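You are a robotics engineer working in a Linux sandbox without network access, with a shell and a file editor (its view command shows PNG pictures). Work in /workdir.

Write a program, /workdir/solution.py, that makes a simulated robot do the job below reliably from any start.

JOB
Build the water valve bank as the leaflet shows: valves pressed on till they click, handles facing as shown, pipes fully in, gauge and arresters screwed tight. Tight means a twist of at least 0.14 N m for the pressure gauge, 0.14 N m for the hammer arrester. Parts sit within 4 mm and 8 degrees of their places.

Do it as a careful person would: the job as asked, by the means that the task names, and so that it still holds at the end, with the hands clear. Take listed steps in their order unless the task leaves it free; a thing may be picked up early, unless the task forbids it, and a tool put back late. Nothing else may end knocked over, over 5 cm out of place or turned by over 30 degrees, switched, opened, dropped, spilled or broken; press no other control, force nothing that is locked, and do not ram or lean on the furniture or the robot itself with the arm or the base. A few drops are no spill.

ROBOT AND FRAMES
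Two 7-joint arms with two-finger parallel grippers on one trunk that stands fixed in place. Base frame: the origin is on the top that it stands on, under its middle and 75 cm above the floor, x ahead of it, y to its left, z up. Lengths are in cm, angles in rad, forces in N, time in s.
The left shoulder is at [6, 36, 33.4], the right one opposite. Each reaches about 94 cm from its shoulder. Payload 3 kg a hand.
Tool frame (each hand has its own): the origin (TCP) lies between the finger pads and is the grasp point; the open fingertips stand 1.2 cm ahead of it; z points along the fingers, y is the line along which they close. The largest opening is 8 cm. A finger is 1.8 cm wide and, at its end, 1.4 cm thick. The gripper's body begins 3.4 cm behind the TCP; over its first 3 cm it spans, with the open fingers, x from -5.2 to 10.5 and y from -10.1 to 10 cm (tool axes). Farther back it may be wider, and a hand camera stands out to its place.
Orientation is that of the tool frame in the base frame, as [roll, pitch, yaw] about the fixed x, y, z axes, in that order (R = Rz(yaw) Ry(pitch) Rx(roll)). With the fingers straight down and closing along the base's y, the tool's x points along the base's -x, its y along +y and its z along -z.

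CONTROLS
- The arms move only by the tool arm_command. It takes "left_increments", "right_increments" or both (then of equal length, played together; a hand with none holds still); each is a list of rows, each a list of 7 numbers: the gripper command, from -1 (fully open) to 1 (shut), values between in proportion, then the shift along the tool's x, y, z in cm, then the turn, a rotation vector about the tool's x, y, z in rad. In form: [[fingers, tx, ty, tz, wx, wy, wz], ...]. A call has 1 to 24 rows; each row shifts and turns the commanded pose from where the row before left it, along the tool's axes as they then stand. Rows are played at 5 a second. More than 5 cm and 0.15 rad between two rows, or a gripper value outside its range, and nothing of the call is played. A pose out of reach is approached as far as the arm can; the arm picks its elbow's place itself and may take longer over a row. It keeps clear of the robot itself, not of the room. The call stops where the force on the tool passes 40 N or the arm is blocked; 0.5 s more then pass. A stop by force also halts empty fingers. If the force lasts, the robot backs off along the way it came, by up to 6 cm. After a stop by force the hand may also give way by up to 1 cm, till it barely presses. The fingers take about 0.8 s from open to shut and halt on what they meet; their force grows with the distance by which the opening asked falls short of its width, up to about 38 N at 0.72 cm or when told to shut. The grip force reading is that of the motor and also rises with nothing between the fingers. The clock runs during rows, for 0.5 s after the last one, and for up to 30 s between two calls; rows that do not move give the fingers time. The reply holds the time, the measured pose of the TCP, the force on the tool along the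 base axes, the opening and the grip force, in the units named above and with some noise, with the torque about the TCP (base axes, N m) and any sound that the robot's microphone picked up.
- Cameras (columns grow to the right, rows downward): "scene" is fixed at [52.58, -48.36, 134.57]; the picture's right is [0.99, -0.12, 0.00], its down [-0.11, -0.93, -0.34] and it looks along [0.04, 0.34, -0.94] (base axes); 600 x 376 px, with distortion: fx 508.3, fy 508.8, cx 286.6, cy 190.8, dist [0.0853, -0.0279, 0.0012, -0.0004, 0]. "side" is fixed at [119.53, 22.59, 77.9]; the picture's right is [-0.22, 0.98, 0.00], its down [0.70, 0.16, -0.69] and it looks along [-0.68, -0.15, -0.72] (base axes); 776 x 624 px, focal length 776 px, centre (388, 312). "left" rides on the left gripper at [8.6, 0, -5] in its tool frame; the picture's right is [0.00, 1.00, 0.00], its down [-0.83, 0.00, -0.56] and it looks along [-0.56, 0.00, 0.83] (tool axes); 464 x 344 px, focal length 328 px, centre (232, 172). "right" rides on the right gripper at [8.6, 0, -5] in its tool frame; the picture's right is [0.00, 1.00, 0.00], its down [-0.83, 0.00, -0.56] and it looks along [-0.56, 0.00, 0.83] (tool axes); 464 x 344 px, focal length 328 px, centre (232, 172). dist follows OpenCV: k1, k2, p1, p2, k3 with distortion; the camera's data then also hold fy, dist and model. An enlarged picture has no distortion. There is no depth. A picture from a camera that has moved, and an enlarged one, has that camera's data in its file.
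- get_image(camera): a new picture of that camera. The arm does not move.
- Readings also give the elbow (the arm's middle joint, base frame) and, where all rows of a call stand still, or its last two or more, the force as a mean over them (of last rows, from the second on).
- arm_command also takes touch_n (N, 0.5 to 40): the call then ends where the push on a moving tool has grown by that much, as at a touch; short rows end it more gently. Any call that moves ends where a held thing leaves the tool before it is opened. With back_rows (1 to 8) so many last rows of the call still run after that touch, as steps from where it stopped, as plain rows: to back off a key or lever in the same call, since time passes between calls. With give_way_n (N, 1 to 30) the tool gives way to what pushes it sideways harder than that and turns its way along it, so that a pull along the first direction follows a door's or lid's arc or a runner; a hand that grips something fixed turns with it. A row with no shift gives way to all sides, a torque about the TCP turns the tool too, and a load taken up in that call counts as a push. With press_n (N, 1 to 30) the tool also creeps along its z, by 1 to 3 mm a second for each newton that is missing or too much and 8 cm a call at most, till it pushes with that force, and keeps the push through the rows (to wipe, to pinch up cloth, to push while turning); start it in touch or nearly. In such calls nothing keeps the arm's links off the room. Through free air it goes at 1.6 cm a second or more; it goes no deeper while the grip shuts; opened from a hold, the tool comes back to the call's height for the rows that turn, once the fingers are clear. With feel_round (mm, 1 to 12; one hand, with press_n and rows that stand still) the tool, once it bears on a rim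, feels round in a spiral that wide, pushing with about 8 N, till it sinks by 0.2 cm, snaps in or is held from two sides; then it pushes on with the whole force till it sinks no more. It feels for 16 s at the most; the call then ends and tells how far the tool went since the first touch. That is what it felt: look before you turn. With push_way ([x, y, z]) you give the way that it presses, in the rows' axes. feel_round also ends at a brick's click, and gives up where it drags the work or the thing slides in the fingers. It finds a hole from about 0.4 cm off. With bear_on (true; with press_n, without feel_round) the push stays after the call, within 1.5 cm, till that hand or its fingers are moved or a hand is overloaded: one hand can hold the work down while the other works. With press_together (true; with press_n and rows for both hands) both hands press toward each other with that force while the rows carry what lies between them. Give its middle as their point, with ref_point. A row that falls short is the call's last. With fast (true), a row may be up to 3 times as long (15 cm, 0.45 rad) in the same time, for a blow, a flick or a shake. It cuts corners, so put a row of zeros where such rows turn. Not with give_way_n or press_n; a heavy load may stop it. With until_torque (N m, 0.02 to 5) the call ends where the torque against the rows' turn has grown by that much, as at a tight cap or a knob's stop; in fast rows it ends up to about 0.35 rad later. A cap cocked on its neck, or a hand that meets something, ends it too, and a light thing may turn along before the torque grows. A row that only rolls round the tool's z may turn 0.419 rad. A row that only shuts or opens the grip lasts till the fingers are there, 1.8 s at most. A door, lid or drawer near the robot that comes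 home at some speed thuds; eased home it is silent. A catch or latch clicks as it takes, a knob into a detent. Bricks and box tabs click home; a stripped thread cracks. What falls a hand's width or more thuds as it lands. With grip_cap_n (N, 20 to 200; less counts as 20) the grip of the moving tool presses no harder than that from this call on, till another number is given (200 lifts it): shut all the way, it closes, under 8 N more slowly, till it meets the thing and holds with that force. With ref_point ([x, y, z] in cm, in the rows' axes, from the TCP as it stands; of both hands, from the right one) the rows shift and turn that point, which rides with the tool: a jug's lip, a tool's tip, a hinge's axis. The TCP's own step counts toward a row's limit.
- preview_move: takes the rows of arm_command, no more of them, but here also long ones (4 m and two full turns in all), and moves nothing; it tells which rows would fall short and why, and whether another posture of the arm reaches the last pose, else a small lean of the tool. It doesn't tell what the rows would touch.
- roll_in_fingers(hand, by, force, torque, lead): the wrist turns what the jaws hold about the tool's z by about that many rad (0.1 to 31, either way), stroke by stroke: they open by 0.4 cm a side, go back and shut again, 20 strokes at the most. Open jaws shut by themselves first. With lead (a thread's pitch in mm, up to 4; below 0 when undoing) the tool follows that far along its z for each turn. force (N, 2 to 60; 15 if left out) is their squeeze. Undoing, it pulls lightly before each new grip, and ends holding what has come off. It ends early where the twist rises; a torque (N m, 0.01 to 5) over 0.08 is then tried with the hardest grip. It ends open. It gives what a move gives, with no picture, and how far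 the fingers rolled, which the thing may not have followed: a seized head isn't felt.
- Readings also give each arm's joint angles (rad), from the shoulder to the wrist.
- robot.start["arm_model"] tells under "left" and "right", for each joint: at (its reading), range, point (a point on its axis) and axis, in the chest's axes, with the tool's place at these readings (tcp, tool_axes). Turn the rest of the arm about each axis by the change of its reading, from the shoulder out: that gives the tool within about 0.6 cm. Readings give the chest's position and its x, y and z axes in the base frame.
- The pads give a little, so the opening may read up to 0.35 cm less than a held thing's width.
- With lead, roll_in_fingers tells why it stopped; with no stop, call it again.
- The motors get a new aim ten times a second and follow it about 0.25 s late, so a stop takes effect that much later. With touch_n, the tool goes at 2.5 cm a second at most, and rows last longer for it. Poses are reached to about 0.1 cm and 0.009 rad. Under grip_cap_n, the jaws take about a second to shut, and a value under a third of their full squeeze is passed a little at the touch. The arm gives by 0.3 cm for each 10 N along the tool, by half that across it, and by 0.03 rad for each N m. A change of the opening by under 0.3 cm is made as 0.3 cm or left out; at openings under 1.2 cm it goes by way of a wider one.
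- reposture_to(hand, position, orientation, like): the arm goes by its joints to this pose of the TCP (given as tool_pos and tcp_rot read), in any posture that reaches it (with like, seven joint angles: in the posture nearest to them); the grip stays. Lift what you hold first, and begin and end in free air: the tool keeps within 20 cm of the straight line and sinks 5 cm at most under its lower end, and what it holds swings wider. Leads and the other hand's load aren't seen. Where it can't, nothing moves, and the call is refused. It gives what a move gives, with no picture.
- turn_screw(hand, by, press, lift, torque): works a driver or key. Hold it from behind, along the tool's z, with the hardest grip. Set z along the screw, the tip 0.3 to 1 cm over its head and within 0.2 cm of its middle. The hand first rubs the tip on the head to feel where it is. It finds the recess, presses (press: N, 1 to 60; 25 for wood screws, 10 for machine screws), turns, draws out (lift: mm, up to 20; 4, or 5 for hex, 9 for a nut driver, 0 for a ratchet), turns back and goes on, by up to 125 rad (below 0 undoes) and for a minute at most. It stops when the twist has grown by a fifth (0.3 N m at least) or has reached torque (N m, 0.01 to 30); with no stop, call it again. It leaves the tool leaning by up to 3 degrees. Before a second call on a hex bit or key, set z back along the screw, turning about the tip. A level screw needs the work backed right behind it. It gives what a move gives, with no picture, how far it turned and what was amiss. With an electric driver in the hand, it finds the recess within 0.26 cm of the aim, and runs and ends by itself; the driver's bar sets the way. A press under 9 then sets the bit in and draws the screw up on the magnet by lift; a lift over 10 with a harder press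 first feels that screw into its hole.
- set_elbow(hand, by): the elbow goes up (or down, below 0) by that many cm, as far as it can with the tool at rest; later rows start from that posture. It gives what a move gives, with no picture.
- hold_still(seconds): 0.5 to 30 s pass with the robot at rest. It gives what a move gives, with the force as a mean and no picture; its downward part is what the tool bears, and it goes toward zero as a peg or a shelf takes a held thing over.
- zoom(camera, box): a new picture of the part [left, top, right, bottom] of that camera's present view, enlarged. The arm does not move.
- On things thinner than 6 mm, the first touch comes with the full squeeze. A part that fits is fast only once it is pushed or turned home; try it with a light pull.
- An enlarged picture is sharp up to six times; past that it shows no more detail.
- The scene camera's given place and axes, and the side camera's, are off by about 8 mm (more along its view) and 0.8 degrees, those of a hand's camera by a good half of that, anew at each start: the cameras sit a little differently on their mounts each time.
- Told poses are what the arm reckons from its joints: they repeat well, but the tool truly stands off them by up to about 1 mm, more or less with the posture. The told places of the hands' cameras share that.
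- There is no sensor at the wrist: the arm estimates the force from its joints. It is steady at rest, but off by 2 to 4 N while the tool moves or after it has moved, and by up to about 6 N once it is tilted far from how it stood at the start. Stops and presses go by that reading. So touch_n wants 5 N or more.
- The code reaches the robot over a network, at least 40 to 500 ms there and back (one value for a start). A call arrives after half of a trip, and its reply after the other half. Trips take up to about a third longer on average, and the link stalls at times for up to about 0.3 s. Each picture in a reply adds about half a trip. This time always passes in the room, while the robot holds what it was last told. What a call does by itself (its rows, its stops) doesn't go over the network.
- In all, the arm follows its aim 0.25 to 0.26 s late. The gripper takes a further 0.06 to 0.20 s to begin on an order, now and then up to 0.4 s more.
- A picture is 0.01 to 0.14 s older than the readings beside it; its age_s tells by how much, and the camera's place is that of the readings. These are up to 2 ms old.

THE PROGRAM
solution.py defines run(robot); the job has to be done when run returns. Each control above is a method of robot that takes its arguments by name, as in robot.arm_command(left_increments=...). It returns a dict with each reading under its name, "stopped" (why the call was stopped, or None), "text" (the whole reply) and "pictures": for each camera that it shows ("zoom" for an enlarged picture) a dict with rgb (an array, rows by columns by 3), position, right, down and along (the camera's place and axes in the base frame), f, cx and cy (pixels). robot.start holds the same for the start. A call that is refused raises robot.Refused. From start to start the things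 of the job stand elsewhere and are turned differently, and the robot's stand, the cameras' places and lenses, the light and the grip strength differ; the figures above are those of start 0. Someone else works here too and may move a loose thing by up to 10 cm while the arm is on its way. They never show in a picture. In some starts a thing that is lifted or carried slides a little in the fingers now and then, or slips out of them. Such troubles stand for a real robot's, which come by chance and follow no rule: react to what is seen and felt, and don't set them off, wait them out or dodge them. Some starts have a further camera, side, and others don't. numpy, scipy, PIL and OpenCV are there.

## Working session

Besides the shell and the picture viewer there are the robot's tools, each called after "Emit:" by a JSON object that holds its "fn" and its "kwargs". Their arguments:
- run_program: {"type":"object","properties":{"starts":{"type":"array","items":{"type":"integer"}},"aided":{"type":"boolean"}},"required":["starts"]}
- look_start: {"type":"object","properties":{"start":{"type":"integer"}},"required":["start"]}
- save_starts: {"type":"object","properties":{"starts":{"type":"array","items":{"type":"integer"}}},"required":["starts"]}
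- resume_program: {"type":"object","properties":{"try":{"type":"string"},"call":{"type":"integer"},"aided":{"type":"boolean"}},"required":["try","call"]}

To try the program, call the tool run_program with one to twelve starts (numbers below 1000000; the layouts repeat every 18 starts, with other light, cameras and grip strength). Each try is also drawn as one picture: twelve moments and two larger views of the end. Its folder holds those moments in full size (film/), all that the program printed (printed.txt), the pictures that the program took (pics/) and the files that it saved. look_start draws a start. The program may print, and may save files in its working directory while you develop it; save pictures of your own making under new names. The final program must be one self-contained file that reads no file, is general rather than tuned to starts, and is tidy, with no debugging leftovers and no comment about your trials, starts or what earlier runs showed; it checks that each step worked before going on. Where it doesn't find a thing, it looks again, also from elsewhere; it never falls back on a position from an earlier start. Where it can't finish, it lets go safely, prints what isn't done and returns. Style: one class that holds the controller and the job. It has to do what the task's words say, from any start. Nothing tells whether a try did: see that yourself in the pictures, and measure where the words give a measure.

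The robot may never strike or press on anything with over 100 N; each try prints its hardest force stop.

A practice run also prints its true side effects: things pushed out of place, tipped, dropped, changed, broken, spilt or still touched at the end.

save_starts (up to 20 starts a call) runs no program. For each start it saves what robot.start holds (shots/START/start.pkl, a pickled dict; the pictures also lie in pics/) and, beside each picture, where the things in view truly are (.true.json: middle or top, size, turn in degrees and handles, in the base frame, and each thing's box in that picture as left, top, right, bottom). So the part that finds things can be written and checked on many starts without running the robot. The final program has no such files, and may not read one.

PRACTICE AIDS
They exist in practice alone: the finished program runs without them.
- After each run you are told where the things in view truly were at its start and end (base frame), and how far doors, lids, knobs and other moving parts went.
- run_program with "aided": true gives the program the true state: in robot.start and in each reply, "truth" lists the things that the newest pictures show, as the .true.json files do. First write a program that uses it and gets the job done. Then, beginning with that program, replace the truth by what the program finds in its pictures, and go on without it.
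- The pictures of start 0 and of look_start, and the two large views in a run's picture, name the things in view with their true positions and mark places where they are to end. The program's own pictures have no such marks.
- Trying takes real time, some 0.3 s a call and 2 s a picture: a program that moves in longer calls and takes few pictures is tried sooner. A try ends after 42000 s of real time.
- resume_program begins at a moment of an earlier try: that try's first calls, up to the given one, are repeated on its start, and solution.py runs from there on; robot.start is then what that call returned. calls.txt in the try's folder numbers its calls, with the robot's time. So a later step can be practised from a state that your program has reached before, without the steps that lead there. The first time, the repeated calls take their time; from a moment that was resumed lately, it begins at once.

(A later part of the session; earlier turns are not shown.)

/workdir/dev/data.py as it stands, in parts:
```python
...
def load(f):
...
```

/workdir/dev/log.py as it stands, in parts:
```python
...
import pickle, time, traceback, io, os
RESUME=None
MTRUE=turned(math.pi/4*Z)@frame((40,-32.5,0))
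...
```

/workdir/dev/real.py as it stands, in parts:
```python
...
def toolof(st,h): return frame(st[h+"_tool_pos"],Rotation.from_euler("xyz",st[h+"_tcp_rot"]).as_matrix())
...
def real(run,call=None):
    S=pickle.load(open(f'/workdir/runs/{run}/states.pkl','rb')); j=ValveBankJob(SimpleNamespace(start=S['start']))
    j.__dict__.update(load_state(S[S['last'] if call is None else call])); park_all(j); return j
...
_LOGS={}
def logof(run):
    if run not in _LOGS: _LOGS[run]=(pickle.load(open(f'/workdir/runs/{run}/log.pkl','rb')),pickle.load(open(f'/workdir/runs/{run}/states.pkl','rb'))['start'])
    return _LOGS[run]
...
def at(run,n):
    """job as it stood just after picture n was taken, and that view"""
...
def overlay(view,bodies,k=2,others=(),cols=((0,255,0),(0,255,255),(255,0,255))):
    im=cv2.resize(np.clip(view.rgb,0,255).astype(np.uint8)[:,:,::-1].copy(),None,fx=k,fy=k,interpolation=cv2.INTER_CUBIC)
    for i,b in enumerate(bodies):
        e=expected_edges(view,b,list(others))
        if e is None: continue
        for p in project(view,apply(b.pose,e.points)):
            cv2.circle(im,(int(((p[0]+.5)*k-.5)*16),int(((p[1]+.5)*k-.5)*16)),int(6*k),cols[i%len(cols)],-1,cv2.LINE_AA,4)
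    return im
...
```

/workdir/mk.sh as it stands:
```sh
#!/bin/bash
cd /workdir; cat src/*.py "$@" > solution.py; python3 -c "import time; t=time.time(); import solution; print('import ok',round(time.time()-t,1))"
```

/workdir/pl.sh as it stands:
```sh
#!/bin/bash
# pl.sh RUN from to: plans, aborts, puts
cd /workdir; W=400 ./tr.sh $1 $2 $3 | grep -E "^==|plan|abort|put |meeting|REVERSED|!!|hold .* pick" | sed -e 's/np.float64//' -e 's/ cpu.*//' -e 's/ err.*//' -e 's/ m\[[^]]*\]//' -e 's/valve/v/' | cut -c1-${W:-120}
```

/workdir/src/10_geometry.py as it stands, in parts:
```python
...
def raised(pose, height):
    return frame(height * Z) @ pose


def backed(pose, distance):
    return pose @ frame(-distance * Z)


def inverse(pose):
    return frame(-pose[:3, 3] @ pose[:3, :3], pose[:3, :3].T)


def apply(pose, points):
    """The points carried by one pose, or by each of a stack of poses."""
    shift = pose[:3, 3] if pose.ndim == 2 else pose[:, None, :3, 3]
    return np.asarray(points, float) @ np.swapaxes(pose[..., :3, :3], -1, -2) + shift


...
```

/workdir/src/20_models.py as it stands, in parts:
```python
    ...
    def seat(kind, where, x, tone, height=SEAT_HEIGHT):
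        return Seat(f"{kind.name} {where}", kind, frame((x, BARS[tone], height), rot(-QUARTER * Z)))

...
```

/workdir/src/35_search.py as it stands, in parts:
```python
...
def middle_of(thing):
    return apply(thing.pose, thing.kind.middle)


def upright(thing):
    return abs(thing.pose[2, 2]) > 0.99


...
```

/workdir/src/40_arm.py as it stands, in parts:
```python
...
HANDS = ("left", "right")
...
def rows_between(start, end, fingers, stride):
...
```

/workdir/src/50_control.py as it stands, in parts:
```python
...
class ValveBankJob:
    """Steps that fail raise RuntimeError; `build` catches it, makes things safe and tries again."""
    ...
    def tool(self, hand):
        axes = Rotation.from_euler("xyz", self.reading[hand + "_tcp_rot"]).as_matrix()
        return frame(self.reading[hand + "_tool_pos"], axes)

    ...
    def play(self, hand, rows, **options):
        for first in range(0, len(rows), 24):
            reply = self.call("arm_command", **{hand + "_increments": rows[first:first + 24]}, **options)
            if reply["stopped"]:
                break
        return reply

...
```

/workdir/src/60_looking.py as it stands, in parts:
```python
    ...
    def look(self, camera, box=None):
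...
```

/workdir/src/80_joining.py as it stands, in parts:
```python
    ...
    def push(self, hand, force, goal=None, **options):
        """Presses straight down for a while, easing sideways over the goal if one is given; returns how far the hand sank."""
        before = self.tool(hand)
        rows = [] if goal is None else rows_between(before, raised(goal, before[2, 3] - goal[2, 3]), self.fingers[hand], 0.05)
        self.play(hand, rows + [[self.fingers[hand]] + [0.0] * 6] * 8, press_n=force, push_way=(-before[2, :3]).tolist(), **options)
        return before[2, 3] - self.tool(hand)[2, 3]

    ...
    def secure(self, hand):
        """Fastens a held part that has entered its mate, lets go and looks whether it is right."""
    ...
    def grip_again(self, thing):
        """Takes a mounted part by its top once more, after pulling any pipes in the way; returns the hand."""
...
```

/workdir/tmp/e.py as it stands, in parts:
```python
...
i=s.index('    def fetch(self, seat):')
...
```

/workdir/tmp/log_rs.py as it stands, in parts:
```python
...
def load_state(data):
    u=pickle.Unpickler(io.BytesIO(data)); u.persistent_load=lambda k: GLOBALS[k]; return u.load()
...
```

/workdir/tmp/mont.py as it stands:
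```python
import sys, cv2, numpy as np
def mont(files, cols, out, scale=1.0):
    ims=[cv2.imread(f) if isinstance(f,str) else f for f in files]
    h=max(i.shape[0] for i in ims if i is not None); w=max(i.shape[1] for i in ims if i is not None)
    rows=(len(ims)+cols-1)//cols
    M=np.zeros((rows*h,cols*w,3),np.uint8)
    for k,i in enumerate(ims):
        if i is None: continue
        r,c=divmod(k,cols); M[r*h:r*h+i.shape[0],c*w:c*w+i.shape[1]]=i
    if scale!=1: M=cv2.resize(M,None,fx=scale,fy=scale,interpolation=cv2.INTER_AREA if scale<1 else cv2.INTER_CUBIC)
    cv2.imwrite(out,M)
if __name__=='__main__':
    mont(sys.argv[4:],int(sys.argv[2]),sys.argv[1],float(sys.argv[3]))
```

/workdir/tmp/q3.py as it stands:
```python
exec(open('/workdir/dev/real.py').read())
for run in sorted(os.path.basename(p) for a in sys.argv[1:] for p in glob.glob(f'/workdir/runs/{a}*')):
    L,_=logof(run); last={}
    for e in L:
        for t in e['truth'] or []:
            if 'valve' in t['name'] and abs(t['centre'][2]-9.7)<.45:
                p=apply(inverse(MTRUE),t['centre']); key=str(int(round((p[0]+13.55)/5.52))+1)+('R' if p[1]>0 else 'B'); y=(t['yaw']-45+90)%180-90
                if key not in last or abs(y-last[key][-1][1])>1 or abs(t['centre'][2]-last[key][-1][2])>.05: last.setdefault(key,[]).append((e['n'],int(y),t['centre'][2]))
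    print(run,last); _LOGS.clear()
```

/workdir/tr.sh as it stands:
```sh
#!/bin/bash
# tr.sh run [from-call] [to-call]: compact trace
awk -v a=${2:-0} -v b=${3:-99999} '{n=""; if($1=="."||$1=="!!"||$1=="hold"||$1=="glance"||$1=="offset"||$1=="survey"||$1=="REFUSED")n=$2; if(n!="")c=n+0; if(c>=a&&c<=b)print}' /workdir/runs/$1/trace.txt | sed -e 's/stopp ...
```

```bash
cd /workdir && W=170 ./tr.sh 034_start278 808 850; W=150 ./tr.sh 034_start278 880 930 | grep -v "plan\|aim m" | head -30
```

```text
    . 808 t1700 press_home arm_ l {press_n: 5} p[45.05,-7.95,17.75] F[0.1,-0.3,5.1] Tz-0.17 w1.51  []
  offset 812 blue pipe at port 1 m[0.7,0.71] 0.91 z0.29 spin0.0 
== blue pipe at port 2 call 813 t1705.6 cpu 363
  plan None 0.0s
  plan None 0.0s
  plan (left,blue pipe,[27.5,-8.5,5.9],use,0,w,1.5,np.float64(3.1),lean,0.0,cost,0.16) 3.6s
  glance 816 True  loose 3 of 3
  glance 818 True  loose 3 of 3
  hold 824 pick m[0.85,0.64,0.64,0.65,0.73] w1.3 tcp[0.01,-0.1,7.57] ax[-0.017,-0.0,-1.0] 
  hold 826 aim m[0.88,0.66,0.67,0.66,0.66] w1.3 tcp[0.05,-0.11,7.61] ax[-0.003,-0.003,-1.0] 
   aim m[0.7,0.7] part-seat [-0.1,-0.07,13.7] bank [0.01,-0.16] 0.3 spin [0.011,0.008,0.0]
  hold 829 aim m[0.91,0.95,0.94,0.58,0.55] w1.3 tcp[0.05,-0.04,7.55] ax[-0.008,0.0,-1.0] 
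   aim m[0.76,0.76] part-seat [0.08,0.06,5.32] bank [-0.09,-0.12] 0.4 spin [-0.008,-0.007,0.0]
  hold 831 aim m[0.88,0.91] SLID w1.3 tcp[0.05,-0.03,8.93] ax[0.008,0.0,-1.0] 
   aim m[0.79,0.79] part-seat [0.14,-0.16,2.09] bank [-0.09,-0.11] 0.4 spin [0.013,0.011,0.0]
    . 833 t1736 set_on arm_ l {touch_n: 6} p[48.98,-3.85,20.81] F[-1.1,-0.3,0.7] Tz-0.25 w1.3  ["TOUCH row 8
    . 834 t1738 set_on arm_ l {press_n: 24} p[49.18,-4.03,20.81] F[-2.3,0.2,23.3] Tz-0.25 w1.3  []
    . 835 t1741 set_on arm_ l {press_n: 4} p[49.03,-3.89,20.78] F[1.1,-0.8,4.2] Tz-0.31 w1.3  []
  hold 837 aim m[0.91,0.58,0.58,0.69,0.68] w1.3 tcp[0.07,-0.08,8.96] ax[-0.003,0.003,-1.0] 
   aim m[0.77,0.77] part-seat [-0.15,0.16,2.79] bank [-0.09,-0.12] 0.4 spin [-0.01,-0.013,0.0]
  hold 839 aim m[0.88,0.59,0.59,0.66,0.67] w1.3 tcp[0.04,-0.04,8.92] ax[-0.004,0.002,-1.0] 
   aim m[0.77,0.77] part-seat [0.06,-0.05,3.52] bank [-0.08,-0.11] 0.4 spin [-0.002,0.004,-0.0]
    . 841 t1748 set_on arm_ l {touch_n: 6} p[49.01,-3.81,20.79] F[-1.5,1.0,-0.1] Tz-0.19 w1.3  ["TOUCH row 7
    . 842 t1765 set_on arm_ l {press_n: 28,feel_round: 2} p[49.18,-3.88,20.8] F[-1.9,0.7,6.3] Tz-0.4 w1.3  [went: [0.13,-0.04,0.0]]
    . 843 t1768 set_on arm_ l {press_n: 4} p[49.15,-3.88,20.8] F[-0.1,-0.3,4.1] Tz-0.25 w1.3  []
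  hold 845 aim m[0.91,0.57,0.57,0.68,0.68] w1.3 tcp[0.08,-0.12,8.95] ax[-0.028,0.007,-1.0] 
   aim m[0.75,0.75] part-seat [-0.03,0.15,2.81] bank [-0.1,-0.12] 0.4 spin [-0.012,-0.011,0.0]
  hold 847 aim m[0.89,0.63,0.63,0.71,0.69] w1.3 tcp[0.05,-0.06,8.93] ax[-0.011,0.004,-1.0] 
   aim m[0.77,0.77] part-seat [-0.09,0.04,3.52] bank [-0.07,-0.13] 0.4 spin [0.008,0.002,0.0]
    . 849 t1775 set_on arm_ l {touch_n: 6} p[48.96,-3.67,20.8] F[-0.1,-1.1,0.4] Tz-0.25 w1.3  ["TOUCH row 7
    . 850 t1792 set_on arm_ l {press_n: 28,feel_round: 2} p[48.92,-3.54,20.79] F[-0.6,-3.0,6.4] Tz-0.21 w1.3  [went: [-0.04,0.15,0.0]]
   !! 880 set_on the blue pipe did not go onto its mate fit 0.77
blue pipe at port 2: the blue pipe did not go onto its mate
    . 884 t1891 travel repo l {} p[31.83,-6.88,22.76] F[-0.1,-0.5,0.3] Tz-0.32 w1.3 dq0.6 []
    . 886 t1898 put_down arm_ l {touch_n: 6} p[31.81,-6.78,11.52] F[-1.0,1.9,1.3] Tz-0.26 w1.3  ["TOUCH row 5
  put [-22.4,5.2,5.9] 1.0
  survey 913 missing [] [] 3s
== blue pipe at port 2 call 913 t1935.4 cpu 392
  glance 917 True  loose 3 of 3
  glance 919 True  loose 3 of 3
  hold 925 pick m[0.99] w1.49 tcp[-0.11,0.09,7.69] ax[0.008,-0.001,-1.0] 
```

```bash
cd /workdir && W=170 ./tr.sh 034_start280 711 735 | grep -v "plan None" | head -40
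sed "s/^RESUME=None/RESUME=('034_start280',711)/" dev/log.py > tmp/log_rs.py && cat >> tmp/log_rs.py <<'E'

def _exp(self):
    due=[t for t in self.mounted if not t.right]
    print('due',[t.seat.name for t in due])
    def pull(hand,newtons):
        z0=self.tool(hand)[2,3]
        for f in newtons:
            r=self.play(hand,rows_between(self.tool(hand),raised(self.tool(hand),1.5),self.fingers[hand],0.1),touch_n=f)
            print('PULL',f,'dz',round(self.tool(hand)[2,3]-z0,2),r[hand+'_force'],bool(r['stopped']))
            if not r['stopped']: break
        self.look(hand); print('TRUTH',[(t['centre'],t['yaw'],t['tilt']) for t in self.robot.truth if 'valve' in t['name']])
    a,b=due
    hand=self.grip_again(a); self.secure(hand); print('repaired',a.right)
    hand=self.grip_again(a); pull(hand,(6,8,10)); self.push(hand,20); self.secure(hand)
    hand=self.grip_again(b); print('unrepaired'); pull(hand,(6,8,10)); self.push(hand,20); self.secure(hand)
    c=next(t for t in self.mounted if t.seat.name=='blue valve at port 4')
    hand=self.grip_again(c); print('never jumped'); pull(hand,(6,8,10)); self.push(hand,20); self.secure(hand)
ValveBankJob.build=_exp
E
./mk.sh tmp/log_rs.py
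```

```text
  offset 715 red valve at port 1 m[0.9] 0.89 z0.14 spin-13.9 
    . 719 t1613 press_home arm_ r {press_n: 30} p[38.72,-0.91,11.78] F[-8.3,-9.4,31.3] Tz0.15 w2.56  []
    . 720 t1615 press_home arm_ r {press_n: 30} p[38.72,-0.9,11.78] F[-7.6,-8.7,28.9] Tz0.14 w2.56  []
    . 721 t1617 press_home arm_ r {press_n: 5} p[38.71,-0.91,11.78] F[-0.2,-1.3,4.5] Tz0.15 w2.56  []
  hold 722 aim m[0.93] w2.56 tcp[-0.02,-0.07,5.27] ax[-0.013,-0.002,-1.0] 
   aim m[0.81] part-seat [0.06,-0.01,-0.05] bank [0.2,-0.31] -0.3 spin [0.022,0.004,0.222]
  hold 724 aim m[0.94] w2.56 tcp[-0.01,-0.09,5.25] ax[-0.014,-0.001,-1.0] 
   aim m[0.79,0.77] part-seat [0.05,-0.09,-0.02] bank [0.27,-0.33] -0.6 spin [0.018,0.008,-0.004]
  offset 727 red valve at port 1 m[0.89] 0.87 z-0.00 spin-0.7 
  inspect 734 gg0.81/-0.0/0 aa0.93/-0.1/0 aa0.96/-0.1/0 rv0.87/0.0/1 rv0.90/0.0/1 rv0.83/0.0/0 bv0.89/0.1/2 bv0.90/0.1/1 bv0.89/0.1/0 DUE
== blue valve at port 1 call 734 t1631.1 cpu 358
  plan (right,blue valve,[-13.4,-4.9,9.5],use,0,w,2.7,np.float64(4.3),lean,0.0,cost,0.01) 0.2s
import ok 1.7
```

```bash
cd /workdir && tail -22 solution.py && grep -n "^RESUME" solution.py && sed -n 708,713p runs/034_start280/calls.txt | cut -c1-160
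```

```text
    finally:
        sys.stdout.close(); sys.stdout=out; L=open('trace.txt').read().split('\n')
        print('troubles',sum('!!' in l for l in L),[l[6:110] for l in L if '!!' in l][:3]); print(L[-2][:150])
        pickle.dump(spy.log,open('log.pkl','wb')); pickle.dump(spy.states,open('states.pkl','wb')); print('cpu',round(time.process_time()),{k:round(v) for k,v in cpu.items() if v>40 and k not in('work','mount','fetch')})

def _exp(self):
    due=[t for t in self.mounted if not t.right]
    print('due',[t.seat.name for t in due])
    def pull(hand,newtons):
        z0=self.tool(hand)[2,3]
        for f in newtons:
            r=self.play(hand,rows_between(self.tool(hand),raised(self.tool(hand),1.5),self.fingers[hand],0.1),touch_n=f)
            print('PULL',f,'dz',round(self.tool(hand)[2,3]-z0,2),r[hand+'_force'],bool(r['stopped']))
            if not r['stopped']: break
        self.look(hand); print('TRUTH',[(t['centre'],t['yaw'],t['tilt']) for t in self.robot.truth if 'valve' in t['name']])
    a,b=due
    hand=self.grip_again(a); self.secure(hand); print('repaired',a.right)
    hand=self.grip_again(a); pull(hand,(6,8,10)); self.push(hand,20); self.secure(hand)
    hand=self.grip_again(b); print('unrepaired'); pull(hand,(6,8,10)); self.push(hand,20); self.secure(hand)
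    c=next(t for t in self.mounted if t.seat.name=='blue valve at port 4')
    hand=self.grip_again(c); print('never jumped'); pull(hand,(6,8,10)); self.push(hand,20); self.secure(hand)
ValveBankJob.build=_exp
2028:RESUME=('034_start280',711)
708 1590.0 s reposture_to
709 1590.1 s get_image
710 1592.1 s reposture_to
711 1592.2 s get_image
712 1599.6 s reposture_to
713 1600.6 s arm_command
```

Emit:
{"fn": "resume_program", "kwargs": {"try": "034_start280", "call": 711, "aided": true}}

```text
start 280: the program ran to its end; ended at 1687 s after 66 calls; force stops 1, the hardest at 51 N; side effects: wm valve1 on the floor; picture: runs/035_start280/film.png
truly, at the start (base frame, cm): blue pipe middle [73.0, 15.4, 5.9], turned 45.0 degrees; blue pipe middle [80.0, 22.5, 5.9], turned 45.0 degrees; blue pipe middle [72.7, 22.8, 5.9], turned 45.0 degrees; blue pipe middle [76.5, 19.0, 5.9], turned 45.0 degrees; red pipe middle [69.2, 19.2, 5.9], turned 45.0 degrees; red pipe middle [76.2, 26.3, 5.9], turned 45.0 degrees; red pipe middle [81.5, 27.7, 5.9], turned 45.0 degrees; blue valve middle [24.0, -12.9, 2.0], turned 14.0 degrees; blue valve middle [25.3, 3.0, 2.0], turned 47.0 degrees; blue valve middle [40.0, -23.7, 1.8], turned -23.0 degrees; blue valve middle [32.2, -30.9, 1.4], turned -47.0 degrees; red valve middle [15.8, -7.9, 2.0], turned 141.0 degrees; red valve middle [36.8, -10.7, 2.1], turned 147.0 degrees; red valve middle [21.7, -2.1, 2.0], turned 83.0 degrees; pressure gauge middle [67.0, 40.8, 3.3], turned 127.0 degrees; hammer arrester middle [64.5, 23.5, 5.8], turned 45.0 degrees
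truly, at the end (base frame, cm): blue pipe middle [73.4, 15.1, 5.9], turned 45.0 degrees; blue pipe middle [80.5, 22.2, 5.9], turned 45.0 degrees; blue pipe middle [73.1, 22.5, 5.9], turned 45.0 degrees; blue pipe middle [76.9, 18.7, 5.9], turned 45.0 degrees; red pipe middle [69.6, 19.0, 5.9], turned 45.0 degrees; red pipe middle [76.7, 26.0, 5.9], turned 45.0 degrees; red pipe middle [81.9, 27.4, 5.9], turned 45.0 degrees; blue valve middle [151.7, -83.1, -73.9], turned -73.0 degrees; blue valve middle [45.7, -8.0, 9.5], turned 44.0 degrees; blue valve middle [49.6, -4.2, 9.5], turned 43.0 degrees; blue valve middle [53.6, -0.3, 9.5], turned 45.0 degrees; red valve middle [47.1, 6.2, 9.5], turned 44.0 degrees; red valve middle [39.3, -1.5, 9.5], turned 44.0 degrees; red valve middle [43.2, 2.4, 9.5], turned 45.0 degrees; pressure gauge middle [52.0, 12.2, 8.9], turned 81.0 degrees; hammer arrester middle [57.7, 17.8, 11.4], turned 120.0 degrees
troubles 1 ['773 grip_again/check_seat the blue valve at port 4 did not stay on its seat fit 0.07']
Not done: blue valve at port 4, red pipe at port 1, red pipe at port 2, red pipe at port 3, blue pipe at port 1, blue pipe at port 2, blue pipe at por
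cpu 8 {}
```

```bash
cd /workdir && sed -e 's/, /,/g' -e "s/'//g" -e 's/stopped in row \([0-9]*\) ([a-z]* hand): the force on the tool changed by as much.*/TOUCH row \1/' runs/035_start280/trace.txt | cut -c1-260; python3 tmp/q3.py 035_start280
```

```text
due [red valve at port 1,blue valve at port 1]
  plan (right,red valve,[-13.4,4.4,9.5],use,0,w,2.7,np.float64(4.3),lean,0.0,cost,0.02) 0.1s
  offset 715 red valve at port 1 m[0.91] 0.90 z0.13 spin-14.0 err[0.11,0.08,-0.2] y30.0 t1/0
    . 719 t1600 press_home arm_ r {press_n: 30} p[38.74,-1.04,11.77] F[-9.5,-11.1,30.7] Tz0.08 w2.56  []
    . 720 t1602 press_home arm_ r {press_n: 30} p[38.75,-1.03,11.77] F[-9.5,-11.2,30.7] Tz0.08 w2.56  []
    . 721 t1604 press_home arm_ r {press_n: 5} p[38.75,-1.03,11.77] F[-2.1,-2.8,3.4] Tz0.09 w2.56  []
  hold 722 aim m[0.94] w2.56 tcp[0.11,-0.14,5.25] ax[-0.017,-0.0,-1.0] err[0.08,0.1,0.04] y31.0 t0/1
   aim m[0.81] part-seat [0.05,-0.0,-0.06] bank [0.23,-0.32] -0.3 spin [0.022,0.001,0.216]
  hold 724 aim m[0.94] w2.56 tcp[0.12,-0.15,5.25] ax[-0.015,-0.0,-1.0] err[0.08,0.11,0.03] y43.0 t1/1
   aim m[0.74,0.76] part-seat [0.05,-0.09,-0.02] bank [0.29,-0.32] -0.7 spin [0.018,0.002,0.001]
  offset 727 red valve at port 1 m[0.89] 0.89 z-0.01 spin-1.4 err[0.04,0.0,0.0] y43.0 t1/0
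repaired True
  plan (right,red valve,[-13.3,4.4,9.5],use,0,w,2.7,np.float64(4.3),lean,0.0,cost,0.09) 0.1s
  offset 732 red valve at port 1 m[0.9] 0.89 z0.00 spin-1.3 err[0.07,-0.01,0.0] y43.0 t1/0
    . 736 t1624 work arm_ r {touch_n: 6} p[38.72,-1.04,11.93] F[0.0,-2.8,-0.4] Tz0.08 w2.56  ["TOUCH row 4
PULL 6 dz 0.0 [0.0,-2.8,-0.4] True
    . 737 t1626 work arm_ r {touch_n: 8} p[38.72,-1.05,11.93] F[0.0,-2.7,-0.4] Tz0.07 w2.56  ["TOUCH row 5
PULL 8 dz 0.0 [0.0,-2.7,-0.4] True
    . 738 t1628 work arm_ r {touch_n: 10} p[38.72,-1.05,11.93] F[0.1,-2.7,-0.5] Tz0.07 w2.56  ["TOUCH row 5
PULL 10 dz 0.0 [0.1,-2.7,-0.5] True
TRUTH [([151.7,-83.1,-73.9],-73.0,90),([45.5,-8.2,9.7],27.0,1),([49.6,-4.2,9.5],43.0,1),([53.5,-0.3,9.5],45.0,0),([47.0,6.2,9.5],44.0,0),([39.2,-1.5,9.5],43.0,0),([43.1,2.4,9.5],45.0,0)]
    . 740 t1630 work arm_ r {press_n: 20} p[38.74,-1.02,11.93] F[-7.3,-8.9,19.6] Tz0.07 w2.56  []
    . 741 t1632 press_home arm_ r {press_n: 30} p[38.75,-1.02,11.92] F[-10.2,-12.2,29.8] Tz0.08 w2.56  []
    . 742 t1634 press_home arm_ r {press_n: 5} p[38.75,-1.01,11.92] F[-3.7,-4.9,5.1] Tz0.08 w2.56  []
  hold 743 aim m[0.93] w2.56 tcp[0.03,-0.14,5.34] ax[-0.005,-0.0,-1.0] err[0.12,0.09,0.09] y44.0 t0/1
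   aim m[0.79,0.76] part-seat [0.05,-0.11,0.02] bank [0.33,-0.32] -0.6 spin [0.009,0.0,-0.002]
  offset 746 red valve at port 1 m[0.9] 0.87 z0.00 spin-0.8 err[0.1,0.01,0.0] y44.0 t0/0
  plan (right,blue valve,[-13.3,-4.9,9.5],use,0,w,2.7,np.float64(4.3),lean,0.0,cost,0.01) 0.1s
  offset 751 blue valve at port 1 m[0.85] 0.98 z0.19 spin-16.9 err[0.13,0.03,-0.2] y27.0 t1/0
unrepaired
    . 755 t1655 work arm_ r {touch_n: 6} p[45.2,-7.53,11.94] F[-1.7,-1.9,-0.2] Tz0.13 w2.56  ["TOUCH row 4
PULL 6 dz 0.0 [-1.7,-1.9,-0.2] True
    . 756 t1656 work arm_ r {touch_n: 8} p[45.21,-7.53,11.94] F[-1.6,-1.8,-0.2] Tz0.13 w2.56  ["TOUCH row 5
PULL 8 dz 0.0 [-1.6,-1.8,-0.2] True
    . 757 t1658 work arm_ r {touch_n: 10} p[45.22,-7.53,11.94] F[-2.3,-2.0,-0.4] Tz0.11 w2.56  ["TOUCH row 5
PULL 10 dz 0.0 [-2.3,-2.0,-0.4] True
TRUTH [([151.7,-83.1,-73.9],-73.0,90),([45.6,-8.2,9.6],28.0,0),([49.6,-4.2,9.5],43.0,1),([53.5,-0.3,9.5],45.0,0),([47.1,6.2,9.5],44.0,0),([39.2,-1.5,9.5],44.0,0),([43.2,2.4,9.5],45.0,0)]
    . 759 t1660 work arm_ r {press_n: 20} p[45.21,-7.52,11.78] F[-10.4,-8.0,19.9] Tz-0.01 w2.56  []
    . 760 t1663 press_home arm_ r {press_n: 30} p[45.22,-7.51,11.78] F[-11.0,-9.8,29.0] Tz0.01 w2.56  []
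    . 761 t1665 press_home arm_ r {press_n: 5} p[45.22,-7.51,11.78] F[-3.5,-3.9,6.4] Tz0.02 w2.56  []
  hold 762 aim m[0.99] w2.56 tcp[0.02,-0.11,5.19] ax[-0.007,-0.001,-1.0] err[0.03,0.13,0.09] y28.0 t0/1
   aim m[0.87] part-seat [0.01,0.06,-0.04] bank [0.24,-0.25] -0.2 spin [0.01,-0.002,0.291]
  hold 764 aim m[0.99] w2.56 tcp[0.02,-0.13,5.19] ax[-0.005,-0.001,-1.0] err[0.07,0.07,0.09] y44.0 t0/0
   aim m[0.88] part-seat [-0.02,0.07,-0.08] bank [0.27,-0.25] -0.2 spin [0.006,0.003,-0.002]
  offset 768 blue valve at port 1 m[0.89] 0.96 z0.06 spin-0.3 err[0.12,-0.01,0.0] y44.0 t0/0
  plan (right,blue valve,[3.3,-4.9,9.5],use,0,w,2.7,np.float64(4.3),lean,0.0,cost,0.46) 0.1s
   !! 773 grip_again/check_seat the blue valve at port 4 did not stay on its seat fit 0.07
Stopped: the blue valve at port 4 did not stay on its seat
Not done: blue valve at port 4,red pipe at port 1,red pipe at port 2,red pipe at port 3,blue pipe at port 1,blue pipe at port 2,blue pipe at port 3,blue pipe at port 4
035_start280 {'1B': [(715, -18, 9.7), (758, -17, 9.6), (762, -17, 9.5), (764, -1, 9.5)], '2B': [(715, -2, 9.5)], '3B': [(715, 0, 9.5)], '3R': [(715, -1, 9.5)], '1R': [(715, -15, 9.7), (722, -14, 9.5), (724, -2, 9.5)], '2R': [(715, 0, 9.5)]}
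```

View /workdir/runs/035_start280/film.png

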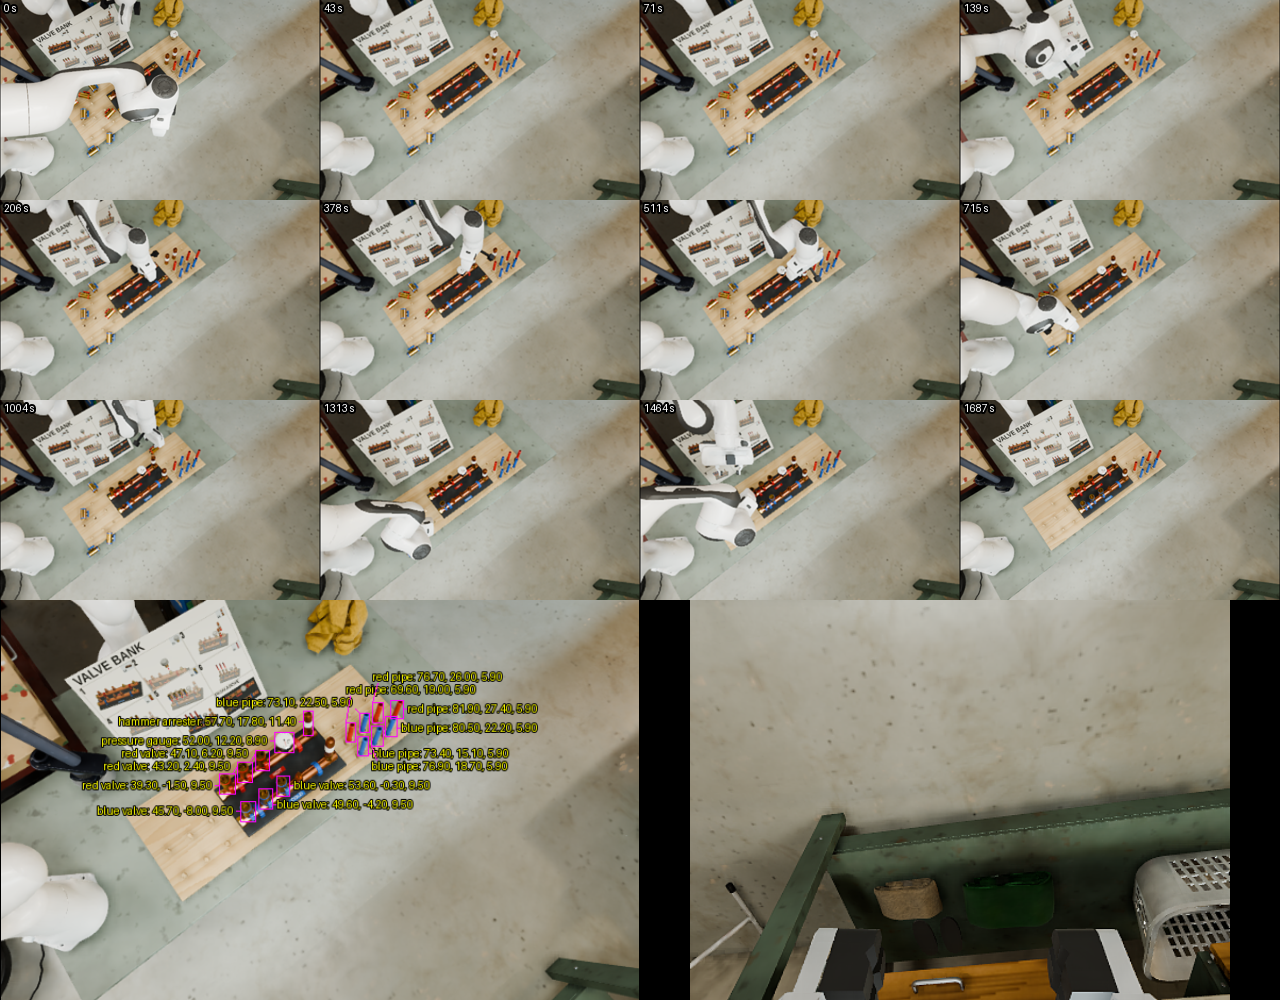

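```bash
cd /workdir && ls runs/035_start280 runs/035_start280/film; head -3 runs/035_start280/calls.txt; wc -l runs/035_start280/calls.txt; cat runs/035_start280/printed.txt | cut -c1-200 | head; cat > tmp/v2.py <<'E'
exec(open('/workdir/dev/real.py').read())
L,_=logof('035_start280')
for e in L[:3]: print(e['n'],[(t['centre'],t['yaw'],t['tilt']) for t in e['truth'] if t['name']=='blue valve'])
S=pickle.load(open('/workdir/runs/035_start280/states.pkl','rb')); print(S.keys())
E
python3 tmp/v2.py; ./pl.sh 034_start280 420 711 | grep -v "plan None"
```

```text
runs/035_start280:
calls.txt
film
film.png
log.pkl
pics
printed.txt
solution.py
states.pkl
trace.txt

runs/035_start280/film:
00_0s.png
01_43s.png
02_71s.png
03_139s.png
04_206s.png
05_378s.png
06_511s.png
07_715s.png
08_1004s.png
09_1313s.png
10_1464s.png
11_1687s.png
1 1.2 s arm_command
2 3.8 s reposture_to
3 5.0 s arm_command
777 runs/035_start280/calls.txt
troubles 1 ['773 grip_again/check_seat the blue valve at port 4 did not stay on its seat fit 0.07']
Not done: blue valve at port 4, red pipe at port 1, red pipe at port 2, red pipe at port 3, blue pipe at port 1, blue pipe at port 2, blue pipe at por
cpu 8 {}
715 [([151.7, -83.1, -73.9], -73.0, 90), ([45.4, -8.2, 9.7], 27.0, 1), ([49.6, -4.2, 9.5], 43.0, 1), ([53.5, -0.3, 9.5], 45.0, 1)]
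722 [([151.7, -83.1, -73.9], -73.0, 90), ([45.5, -8.2, 9.7], 27.0, 1), ([49.6, -4.2, 9.5], 43.0, 1), ([53.5, -0.3, 9.5], 45.0, 1)]
724 [([151.7, -83.1, -73.9], -73.0, 90), ([45.5, -8.2, 9.7], 27.0, 1), ([49.6, -4.2, 9.5], 43.0, 1), ([53.5, -0.3, 9.5], 45.0, 0)]
dict_keys(['start'])
  abort 432 [0.32,0.41] room -0.98 [-0.06,0.06,-0.31]
  plan (left,blue v,[-20.6,16.8,2.3],use,1,w,4.15,(5.75),lean,0.09,cost,4.13) 4.1s
  hold 444 pick w4.08 tcp[0.63,0.03,1.96] ax[-1.0,0.002,-0.03] 
  meeting ([-15.8,-0.3,19.8],0.45,0.0) 3.0s
== blue v at port 2 call 477 t1168.3
  plan (left,blue v,[-32.7,6.8,2.3],use,1,w,4.15,(5.75),lean,0.1,cost,4.24) 4.4s
   !! 489 fetch/pick the left hand missed the blue v fit 0.75
   !! 534 peer/travel the left arm cannot reach there fit 0.09
== blue v at port 2 call 536 t1279.4
  plan (right,blue v,[-28.9,-12.6,2.2],use,1,w,4.15,(5.75),lean,0.34,cost,4.35) 5.9s
  hold 548 pick w4.12 tcp[0.67,0.11,1.82] ax[-0.999,0.002,-0.034] 
  meeting ([-31.2,-0.9,11.0],0.19,0.0) 0.8s
== blue v at port 3 call 583 t1363.8
  plan (left,blue v,[-39.0,-12.9,1.5],use,2,w,6.0,(7.6),lean,0.16,cost,4.82) 5.0s
  hold 595 pick w6.0 tcp[0.09,0.19,2.87] ax[-0.002,-1.0,-0.002] 
  plan (right,blue v,[-18.8,12.0,2.3],use,1,w,4.15,(5.75),lean,0.08,cost,3.42) 0.8s
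  plan (right,blue v,[-18.8,14.5,2.3],use,1,w,4.15,(5.75),lean,0.08,cost,3.68) 0.6s
  plan (right,blue v,[-22.2,14.5,2.3],use,1,w,4.15,(5.75),lean,0.08,cost,3.42) 0.8s
  put [-22.2,14.5,2.3] -0.0
  plan (right,blue v,[-22.2,14.5,2.3],use,1,w,4.15,(5.75),lean,0.08,cost,3.42) 0.9s
  abort 609 [0.79,0.29] room -0.44 [0.63,-0.43,-0.21]
  plan (left,blue v,[-22.1,13.8,2.3],use,1,w,4.15,(5.75),lean,0.07,cost,4.63) 4.0s
  hold 624 pick w4.12 tcp[0.71,0.47,1.99] ax[-1.0,-0.001,0.016] 
  meeting ([-23.5,3.4,20.0],0.01,0.0) 1.9s
== blue v at port 4 call 657 t1504.4
  plan (left,blue v,[-32.2,6.2,2.3],use,1,w,4.15,(5.75),lean,0.06,cost,5.4) 4.8s
  hold 672 pick w4.08 tcp[0.6,0.36,1.97] ax[-1.0,-0.001,0.015] 
  meeting ([-15.8,-0.2,20.0],-0.01,0.0) 1.5s
== red v at port 1 call 711 t1592.1
  plan (right,red v,[-13.4,4.4,9.5],use,0,w,2.7,(4.3),lean,0.0,cost,0.02) 0.2s
```

```bash
cd /workdir && python3 - <<'E'
import cv2,numpy as np,glob
fs=['runs/035_start280/film/08_1004s.png','runs/035_start280/film/09_1313s.png','runs/035_start280/film/10_1464s.png']
print(sorted(glob.glob('runs/034_start280/film/*')))
ims=[cv2.imread(f) for f in fs]; print(ims[0].shape)
h,w=ims[0].shape[:2]
cv2.imwrite('tmp/a.png',np.hstack([cv2.resize(i[int(.2*h):int(.9*h),int(.1*w):int(.55*w)],None,fx=1.7,fy=1.7) for i in ims]))
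E
cat > tmp/v1.py <<'E'
exec(open('/workdir/dev/real.py').read())
ims=[]
for run,n in (('034_start280',485),('034_start283',508),('034_start283',636),('034_start279',256)):
    j,v=at(run,n); ims.append(overlay(v,[p for p in j.loose if p.kind.handle],1))
cv2.imwrite('/workdir/tmp/b.png',cv2.resize(np.vstack([np.hstack(ims[:2]),np.hstack(ims[2:])]),None,fx=1.3,fy=1.3))
E
python3 tmp/v1.py
```

```text
['runs/034_start280/film/00_0s.png', 'runs/034_start280/film/01_43s.png', 'runs/034_start280/film/02_85s.png', 'runs/034_start280/film/03_157s.png', 'runs/034_start280/film/04_270s.png', 'runs/034_start280/film/05_442s.png', 'runs/034_start280/film/06_715s.png', 'runs/034_start280/film/07_1004s.png', 'runs/034_start280/film/08_1313s.png', 'runs/034_start280/film/09_1537s.png', 'runs/034_start280/film/10_1796s.png', 'runs/034_start280/film/11_2036s.png']
(400, 640, 3)
```

View /workdir/tmp/a.png

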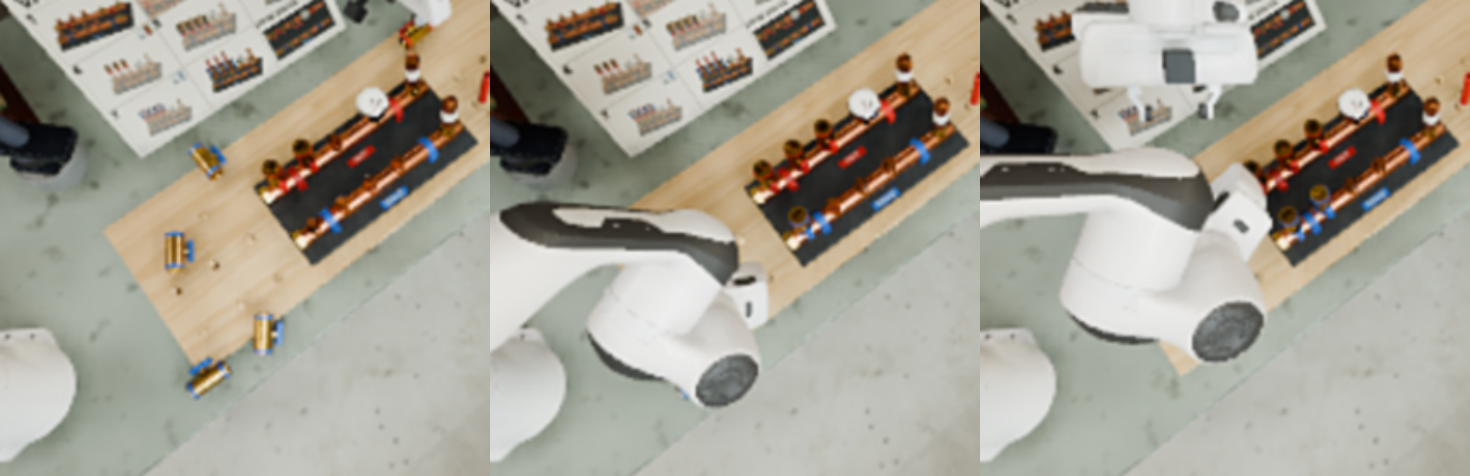

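View /workdir/tmp/b.png

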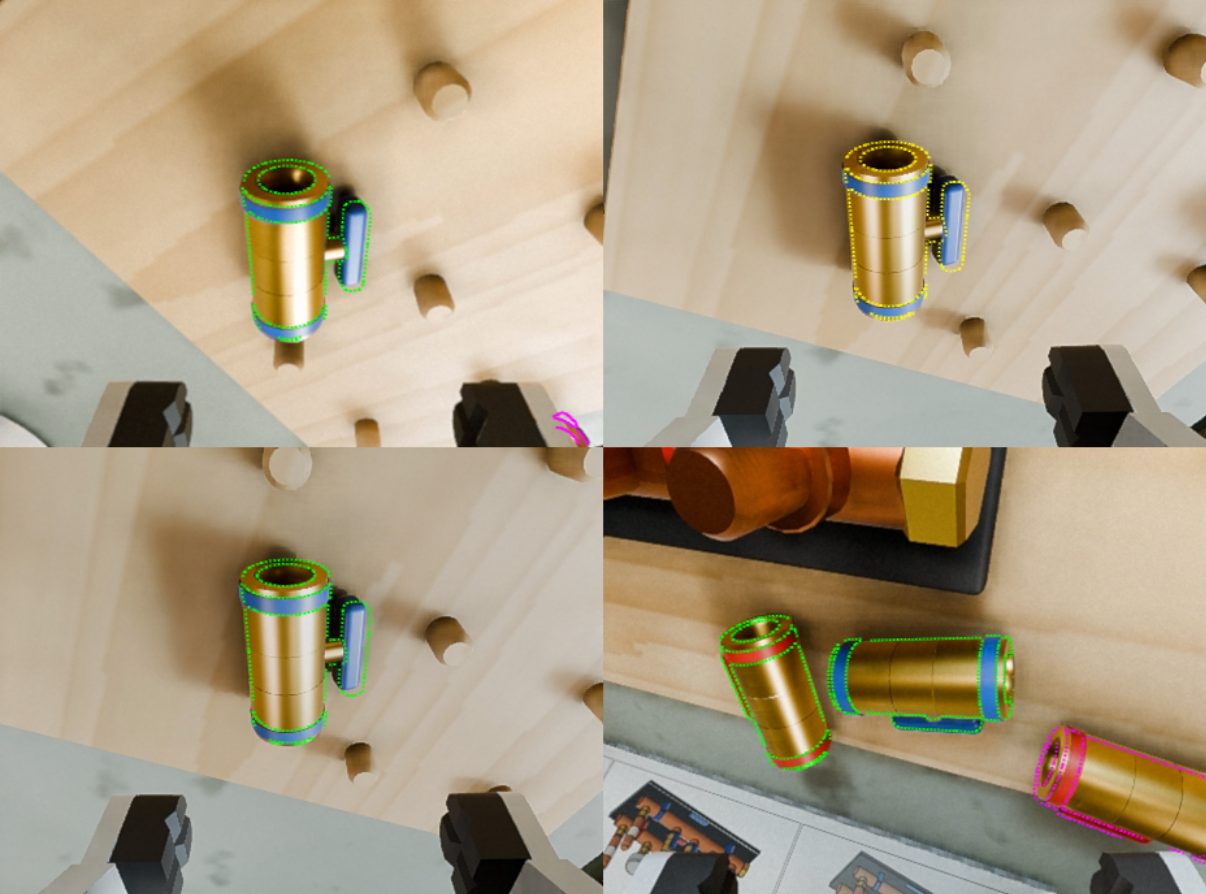

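```bash
cd /workdir && cat tmp/g1.py; sed -n 60,132p src/40_arm.py
```

```text
exec(open('/workdir/dev/real.py').read())
from collections import defaultdict
D=defaultdict(list)
for run in sorted(os.path.basename(p) for a in sys.argv[1:] for p in glob.glob(f'/workdir/runs/{a}*')):
    L,_=logof(run); thuds=[int(l.split()[1]) for l in open(f'/workdir/runs/{run}/trace.txt') if 'thud' in l and l.split()[0]=='.']
    for i,e in enumerate(L):
        if e['tag'].endswith('pick/check_hold'):
            S=load_state(e['state']); h=e['cam']; hold=S['held'][h]
            if not hold.part.kind.handle: continue
            lay=hold.lay; tool=lay@inverse(hold.taken)
            ok=abs(e['st'][h+'_width']-hold.width)<.55
            later=False
            if ok:
                for f in L[i+1:]:
                    if 'recover' in f['tag'] or f['tag']=='survey' or f['tag'].startswith('survey'): later=True; break
                    if f['tag'].endswith('fetch/pick') or 'set_on' in f['tag']: break
            z=toolof(e['st'],h)[2,3]-13 
            base=apply(lay,3*Z)[2]
            D[(round(hold.width*2)/2,'up' if abs(lay[2,2])>.7 else 'lying',round(tool[2,3]-base,1),round(angle_between(toolof(e['st'],h)[:3,2],-Z)/.3)*.3)].append(('.' if ok and not later else 'L' if ok else 'X')+h[0])
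    _LOGS.clear()
for k in sorted(D): print(k,len(D[k]),dict(Counter(D[k])))
def arm_chain(model, chest):
    """Joint lines, tool pose and link shapes, all as they stand at the model's readings."""
    points, axes = apply(chest, model["point"]), np.array([unit(a) for a in model["axis"]]) @ chest[:3, :3].T
    across, _, along = np.array(model["tool_axes"])
    tool = chest @ frame(model["tcp"], axes_from(along, across))
    shoulder, upper, elbow, wrist = points[1:5]
    back = unit(axes[4] * (axes[4] @ (elbow - wrist)))
    side = axes[5] * np.sign(axes[0, 2])  # the arms are mirror images, and their forearms bulge inward
    links = {0: [capsule(7.5, shoulder - 7 * axes[1], shoulder + 7 * axes[1])],
             1: [capsule(6.5, 0.3 * shoulder + 0.7 * upper, upper)],
             2: [capsule(6.5, elbow - 6 * axes[3], elbow + 6 * axes[3])],
             4: [capsule(6.5, wrist + 36 * back, wrist + 21 * back),
                 capsule(5, wrist + 21 * back, wrist + 17 * back + 7.5 * side, wrist + 8.5 * side, wrist + 4 * side)],
             5: [capsule(5.5, wrist, *apply(tool, [-25 * Z, -15 * Z]))]}
    cross = np.array([np.cross(axis, -np.eye(3)) for axis in axes])
    low, high = np.array(model["range"]).T
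    return SimpleNamespace(at=np.array(model["at"]), low=low, high=high, points=points, axes=axes, cross=cross,
                           tool=tool, links=links, skins={k: skin(shape, 3.0).points for k, shape in links.items() if k},
                           pedestal=rod(PLAIN, 0, shoulder[2] + 5, 9, at=shoulder * (1, 1, 0)))


def link_motions(arm, postures):
    """How each link has moved from where it stood at the model's readings, for a stack of postures."""
    angles = (np.atleast_2d(postures) - arm.at)[..., None, None]
    turns = np.eye(3) + np.sin(angles) * arm.cross + (1 - np.cos(angles)) * (arm.cross @ arm.cross)
    motions = np.tile(np.eye(4), turns.shape[:2] + (1, 1))
    motions[..., :3, :3] = turns
    motions[..., :3, 3] = arm.points - np.einsum("nkij,kj->nki", turns, arm.points)
    for k in range(1, 7):
        motions[:, k] = motions[:, k - 1] @ motions[:, k]
    return motions


def tool_poses(arm, postures):
    return link_motions(arm, postures)[:, -1] @ arm.tool


def strain(arm, postures):
    """Per joint: grows near the ends of the ranges and as the elbow or the wrist swing aside."""
    share = (2 * postures - arm.low - arm.high) / (arm.high - arm.low)
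    return 2 * share ** 10 + np.array([0, 0, 0.25, 0, 0.05, 0, 0]) * postures ** 2


def reaching(arm, goal, seeds, ease=0.0):
    """The postures, found from the seeds, that put the tool at the goal; `ease` relaxes them."""
    postures = np.array(seeds, float, ndmin=2)
    low, high = arm.low + 0.1, arm.high - 0.1
    for step in range(45 if ease else 12):
        motions = link_motions(arm, postures)
        tool, turns = motions[:, -1] @ arm.tool, motions[..., :3, :3]
        axes = np.einsum("nkij,kj->nki", turns, arm.axes)
        levers = tool[:, None, :3, 3] - motions[..., :3, 3] - np.einsum("nkij,kj->nki", turns, arm.points)
        effect = np.concatenate([np.cross(axes, levers) / 40, axes], 2)
        miss = np.hstack([(goal[:3, 3] - tool[:, :3, 3]) / 40,
                          rotvec(goal[:3, :3] @ tool[:, :3, :3].transpose(0, 2, 1))])
        wish = (strain(arm, postures - 0.01) - strain(arm, postures + 0.01)) / 0.02
        wish = np.clip(wish * ease * (step < 35), -0.15, 0.15)
        rest = miss - np.einsum("nk,nkc->nc", wish, effect)
        normal = effect.transpose(0, 2, 1) @ effect + 1e-4 * np.eye(6)
        change = wish + (effect @ np.linalg.solve(normal, rest[..., None]))[..., 0]
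        change *= 0.5 / np.maximum(np.abs(change).max(1, keepdims=True), 0.5)
        postures = np.clip(postures + change, low, high)
    return postures[np.abs(miss).max(1) < 2e-3]


def rows_between(start, end, fingers, stride):
    distance, angle = gap(start, end)
    count = max(1, math.ceil(max(distance / stride, angle / 0.13)))
    poses = [between(start, end, k / count) for k in range(count + 1)]
    steps = [inverse(a) @ b for a, b in zip(poses, poses[1:])]
    return [[fingers, *step[:3, 3].tolist(), *rotvec(step).tolist()] for step in steps]
```

```bash
cd /workdir && cat > tmp/g2.py <<'E'
exec(open('/workdir/dev/real.py').read())
import re
rows=[]
for run in sorted(os.path.basename(p) for a in sys.argv[1:] for p in glob.glob(f'/workdir/runs/{a}*')):
    L,_=logof(run); T=open(f'/workdir/runs/{run}/trace.txt').read().split('\n')
    miss=[int(l.split()[1]) for l in T if '!!' in l and 'missed the' in l and 'valve' in l]
    P=[e for e in L if e['tag'].endswith('fetch/pick') and e['cam'] in HANDS]
    for e in P:
        nxt=next((f for f in L if f['n']>e['n']),None)
        if nxt is None: continue
        h=e['cam']
        if any(0<m-e['n']<=4 for m in miss): out='MISS'
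        elif nxt['tag'].endswith('pick/check_hold'):
            hold=load_state(nxt['state'])['held'][h]; out='ok' if abs(nxt['st'][h+'_width']-hold.width)<.55 else 'lost'
        else: continue
        tool=backed(toolof(e['st'],h),-7)
        S=load_state(e['state']); p=min(S['loose'],key=lambda p:np.linalg.norm(middle_of(p)-tool[:3,3]))
        if not p.kind.handle or upright(p): continue
        rel=inverse(tool)@p.pose
        kind='ends' if abs(rel[1,2])>.8 else 'across' if abs(rel[1,0])>.85 else 'beside'
        if kind=='across':
            hz=apply(rel,(2.77,0,3))[2]; az=apply(rel,(0,0,3))[2]
        else: hz=az=apply(rel,(0,0,3))[2]
        rows.append((kind,round(hz,2),round(az,2),round(rel[2,0],2),out,run[-3:],e['n']))
    _LOGS.clear()
pickle.dump(rows,open('/workdir/tmp/g2.pkl','wb'))
for kind in ('across','ends','beside'):
    R=[r for r in rows if r[0]==kind]; print(kind,len(R))
    for lo in np.arange(-.6,1.8,.2):
        Q=[r for r in R if lo<=r[1]<lo+.2]
        if Q: print(f'  {lo:.1f}',dict(Counter(r[4] for r in Q)),[r[1:4]+r[5:] for r in Q if r[4]=='MISS'])
E
python3 tmp/g2.py 031 033 034 2>&1 | sed 's/np.float64//g'
```

```text
across 233
  -0.6 {'ok': 1} []
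  -0.4 {'ok': 1} []
  -0.2 {'ok': 1} []
  0.2 {'ok': 22} []
  0.4 {'ok': 9} []
  0.6 {'ok': 9, 'lost': 1} []
  0.8 {'ok': 114, 'lost': 2, 'MISS': 3} [((0.9), (0.49), (0.15), '280', 485), ((0.88), (0.45), (0.15), '283', 508), ((0.95), (0.54), (0.15), '283', 636)]
  1.0 {'ok': 32, 'lost': 3} []
  1.2 {'ok': 14, 'lost': 1} []
  1.4 {'ok': 10} []
  1.6 {'ok': 2} []
ends 212
  -0.2 {'ok': 5} []
  0.0 {'ok': 5} []
  0.2 {'ok': 146, 'lost': 7} []
  0.4 {'ok': 19, 'lost': 1} []
  0.6 {'ok': 18} []
  0.8 {'ok': 1} []
  1.0 {'ok': 12} []
  1.2 {'MISS': 2, 'ok': 1} [((1.28), (1.28), (0.67), '274', 591), ((1.31), (1.31), (0.22), '279', 256)]
  1.4 {'ok': 1} []
beside 12
  -0.2 {'ok': 1} []
  0.2 {'ok': 1} []
  0.6 {'ok': 7} []
  0.8 {'ok': 1, 'lost': 1} []
  1.6 {'ok': 1} []
```

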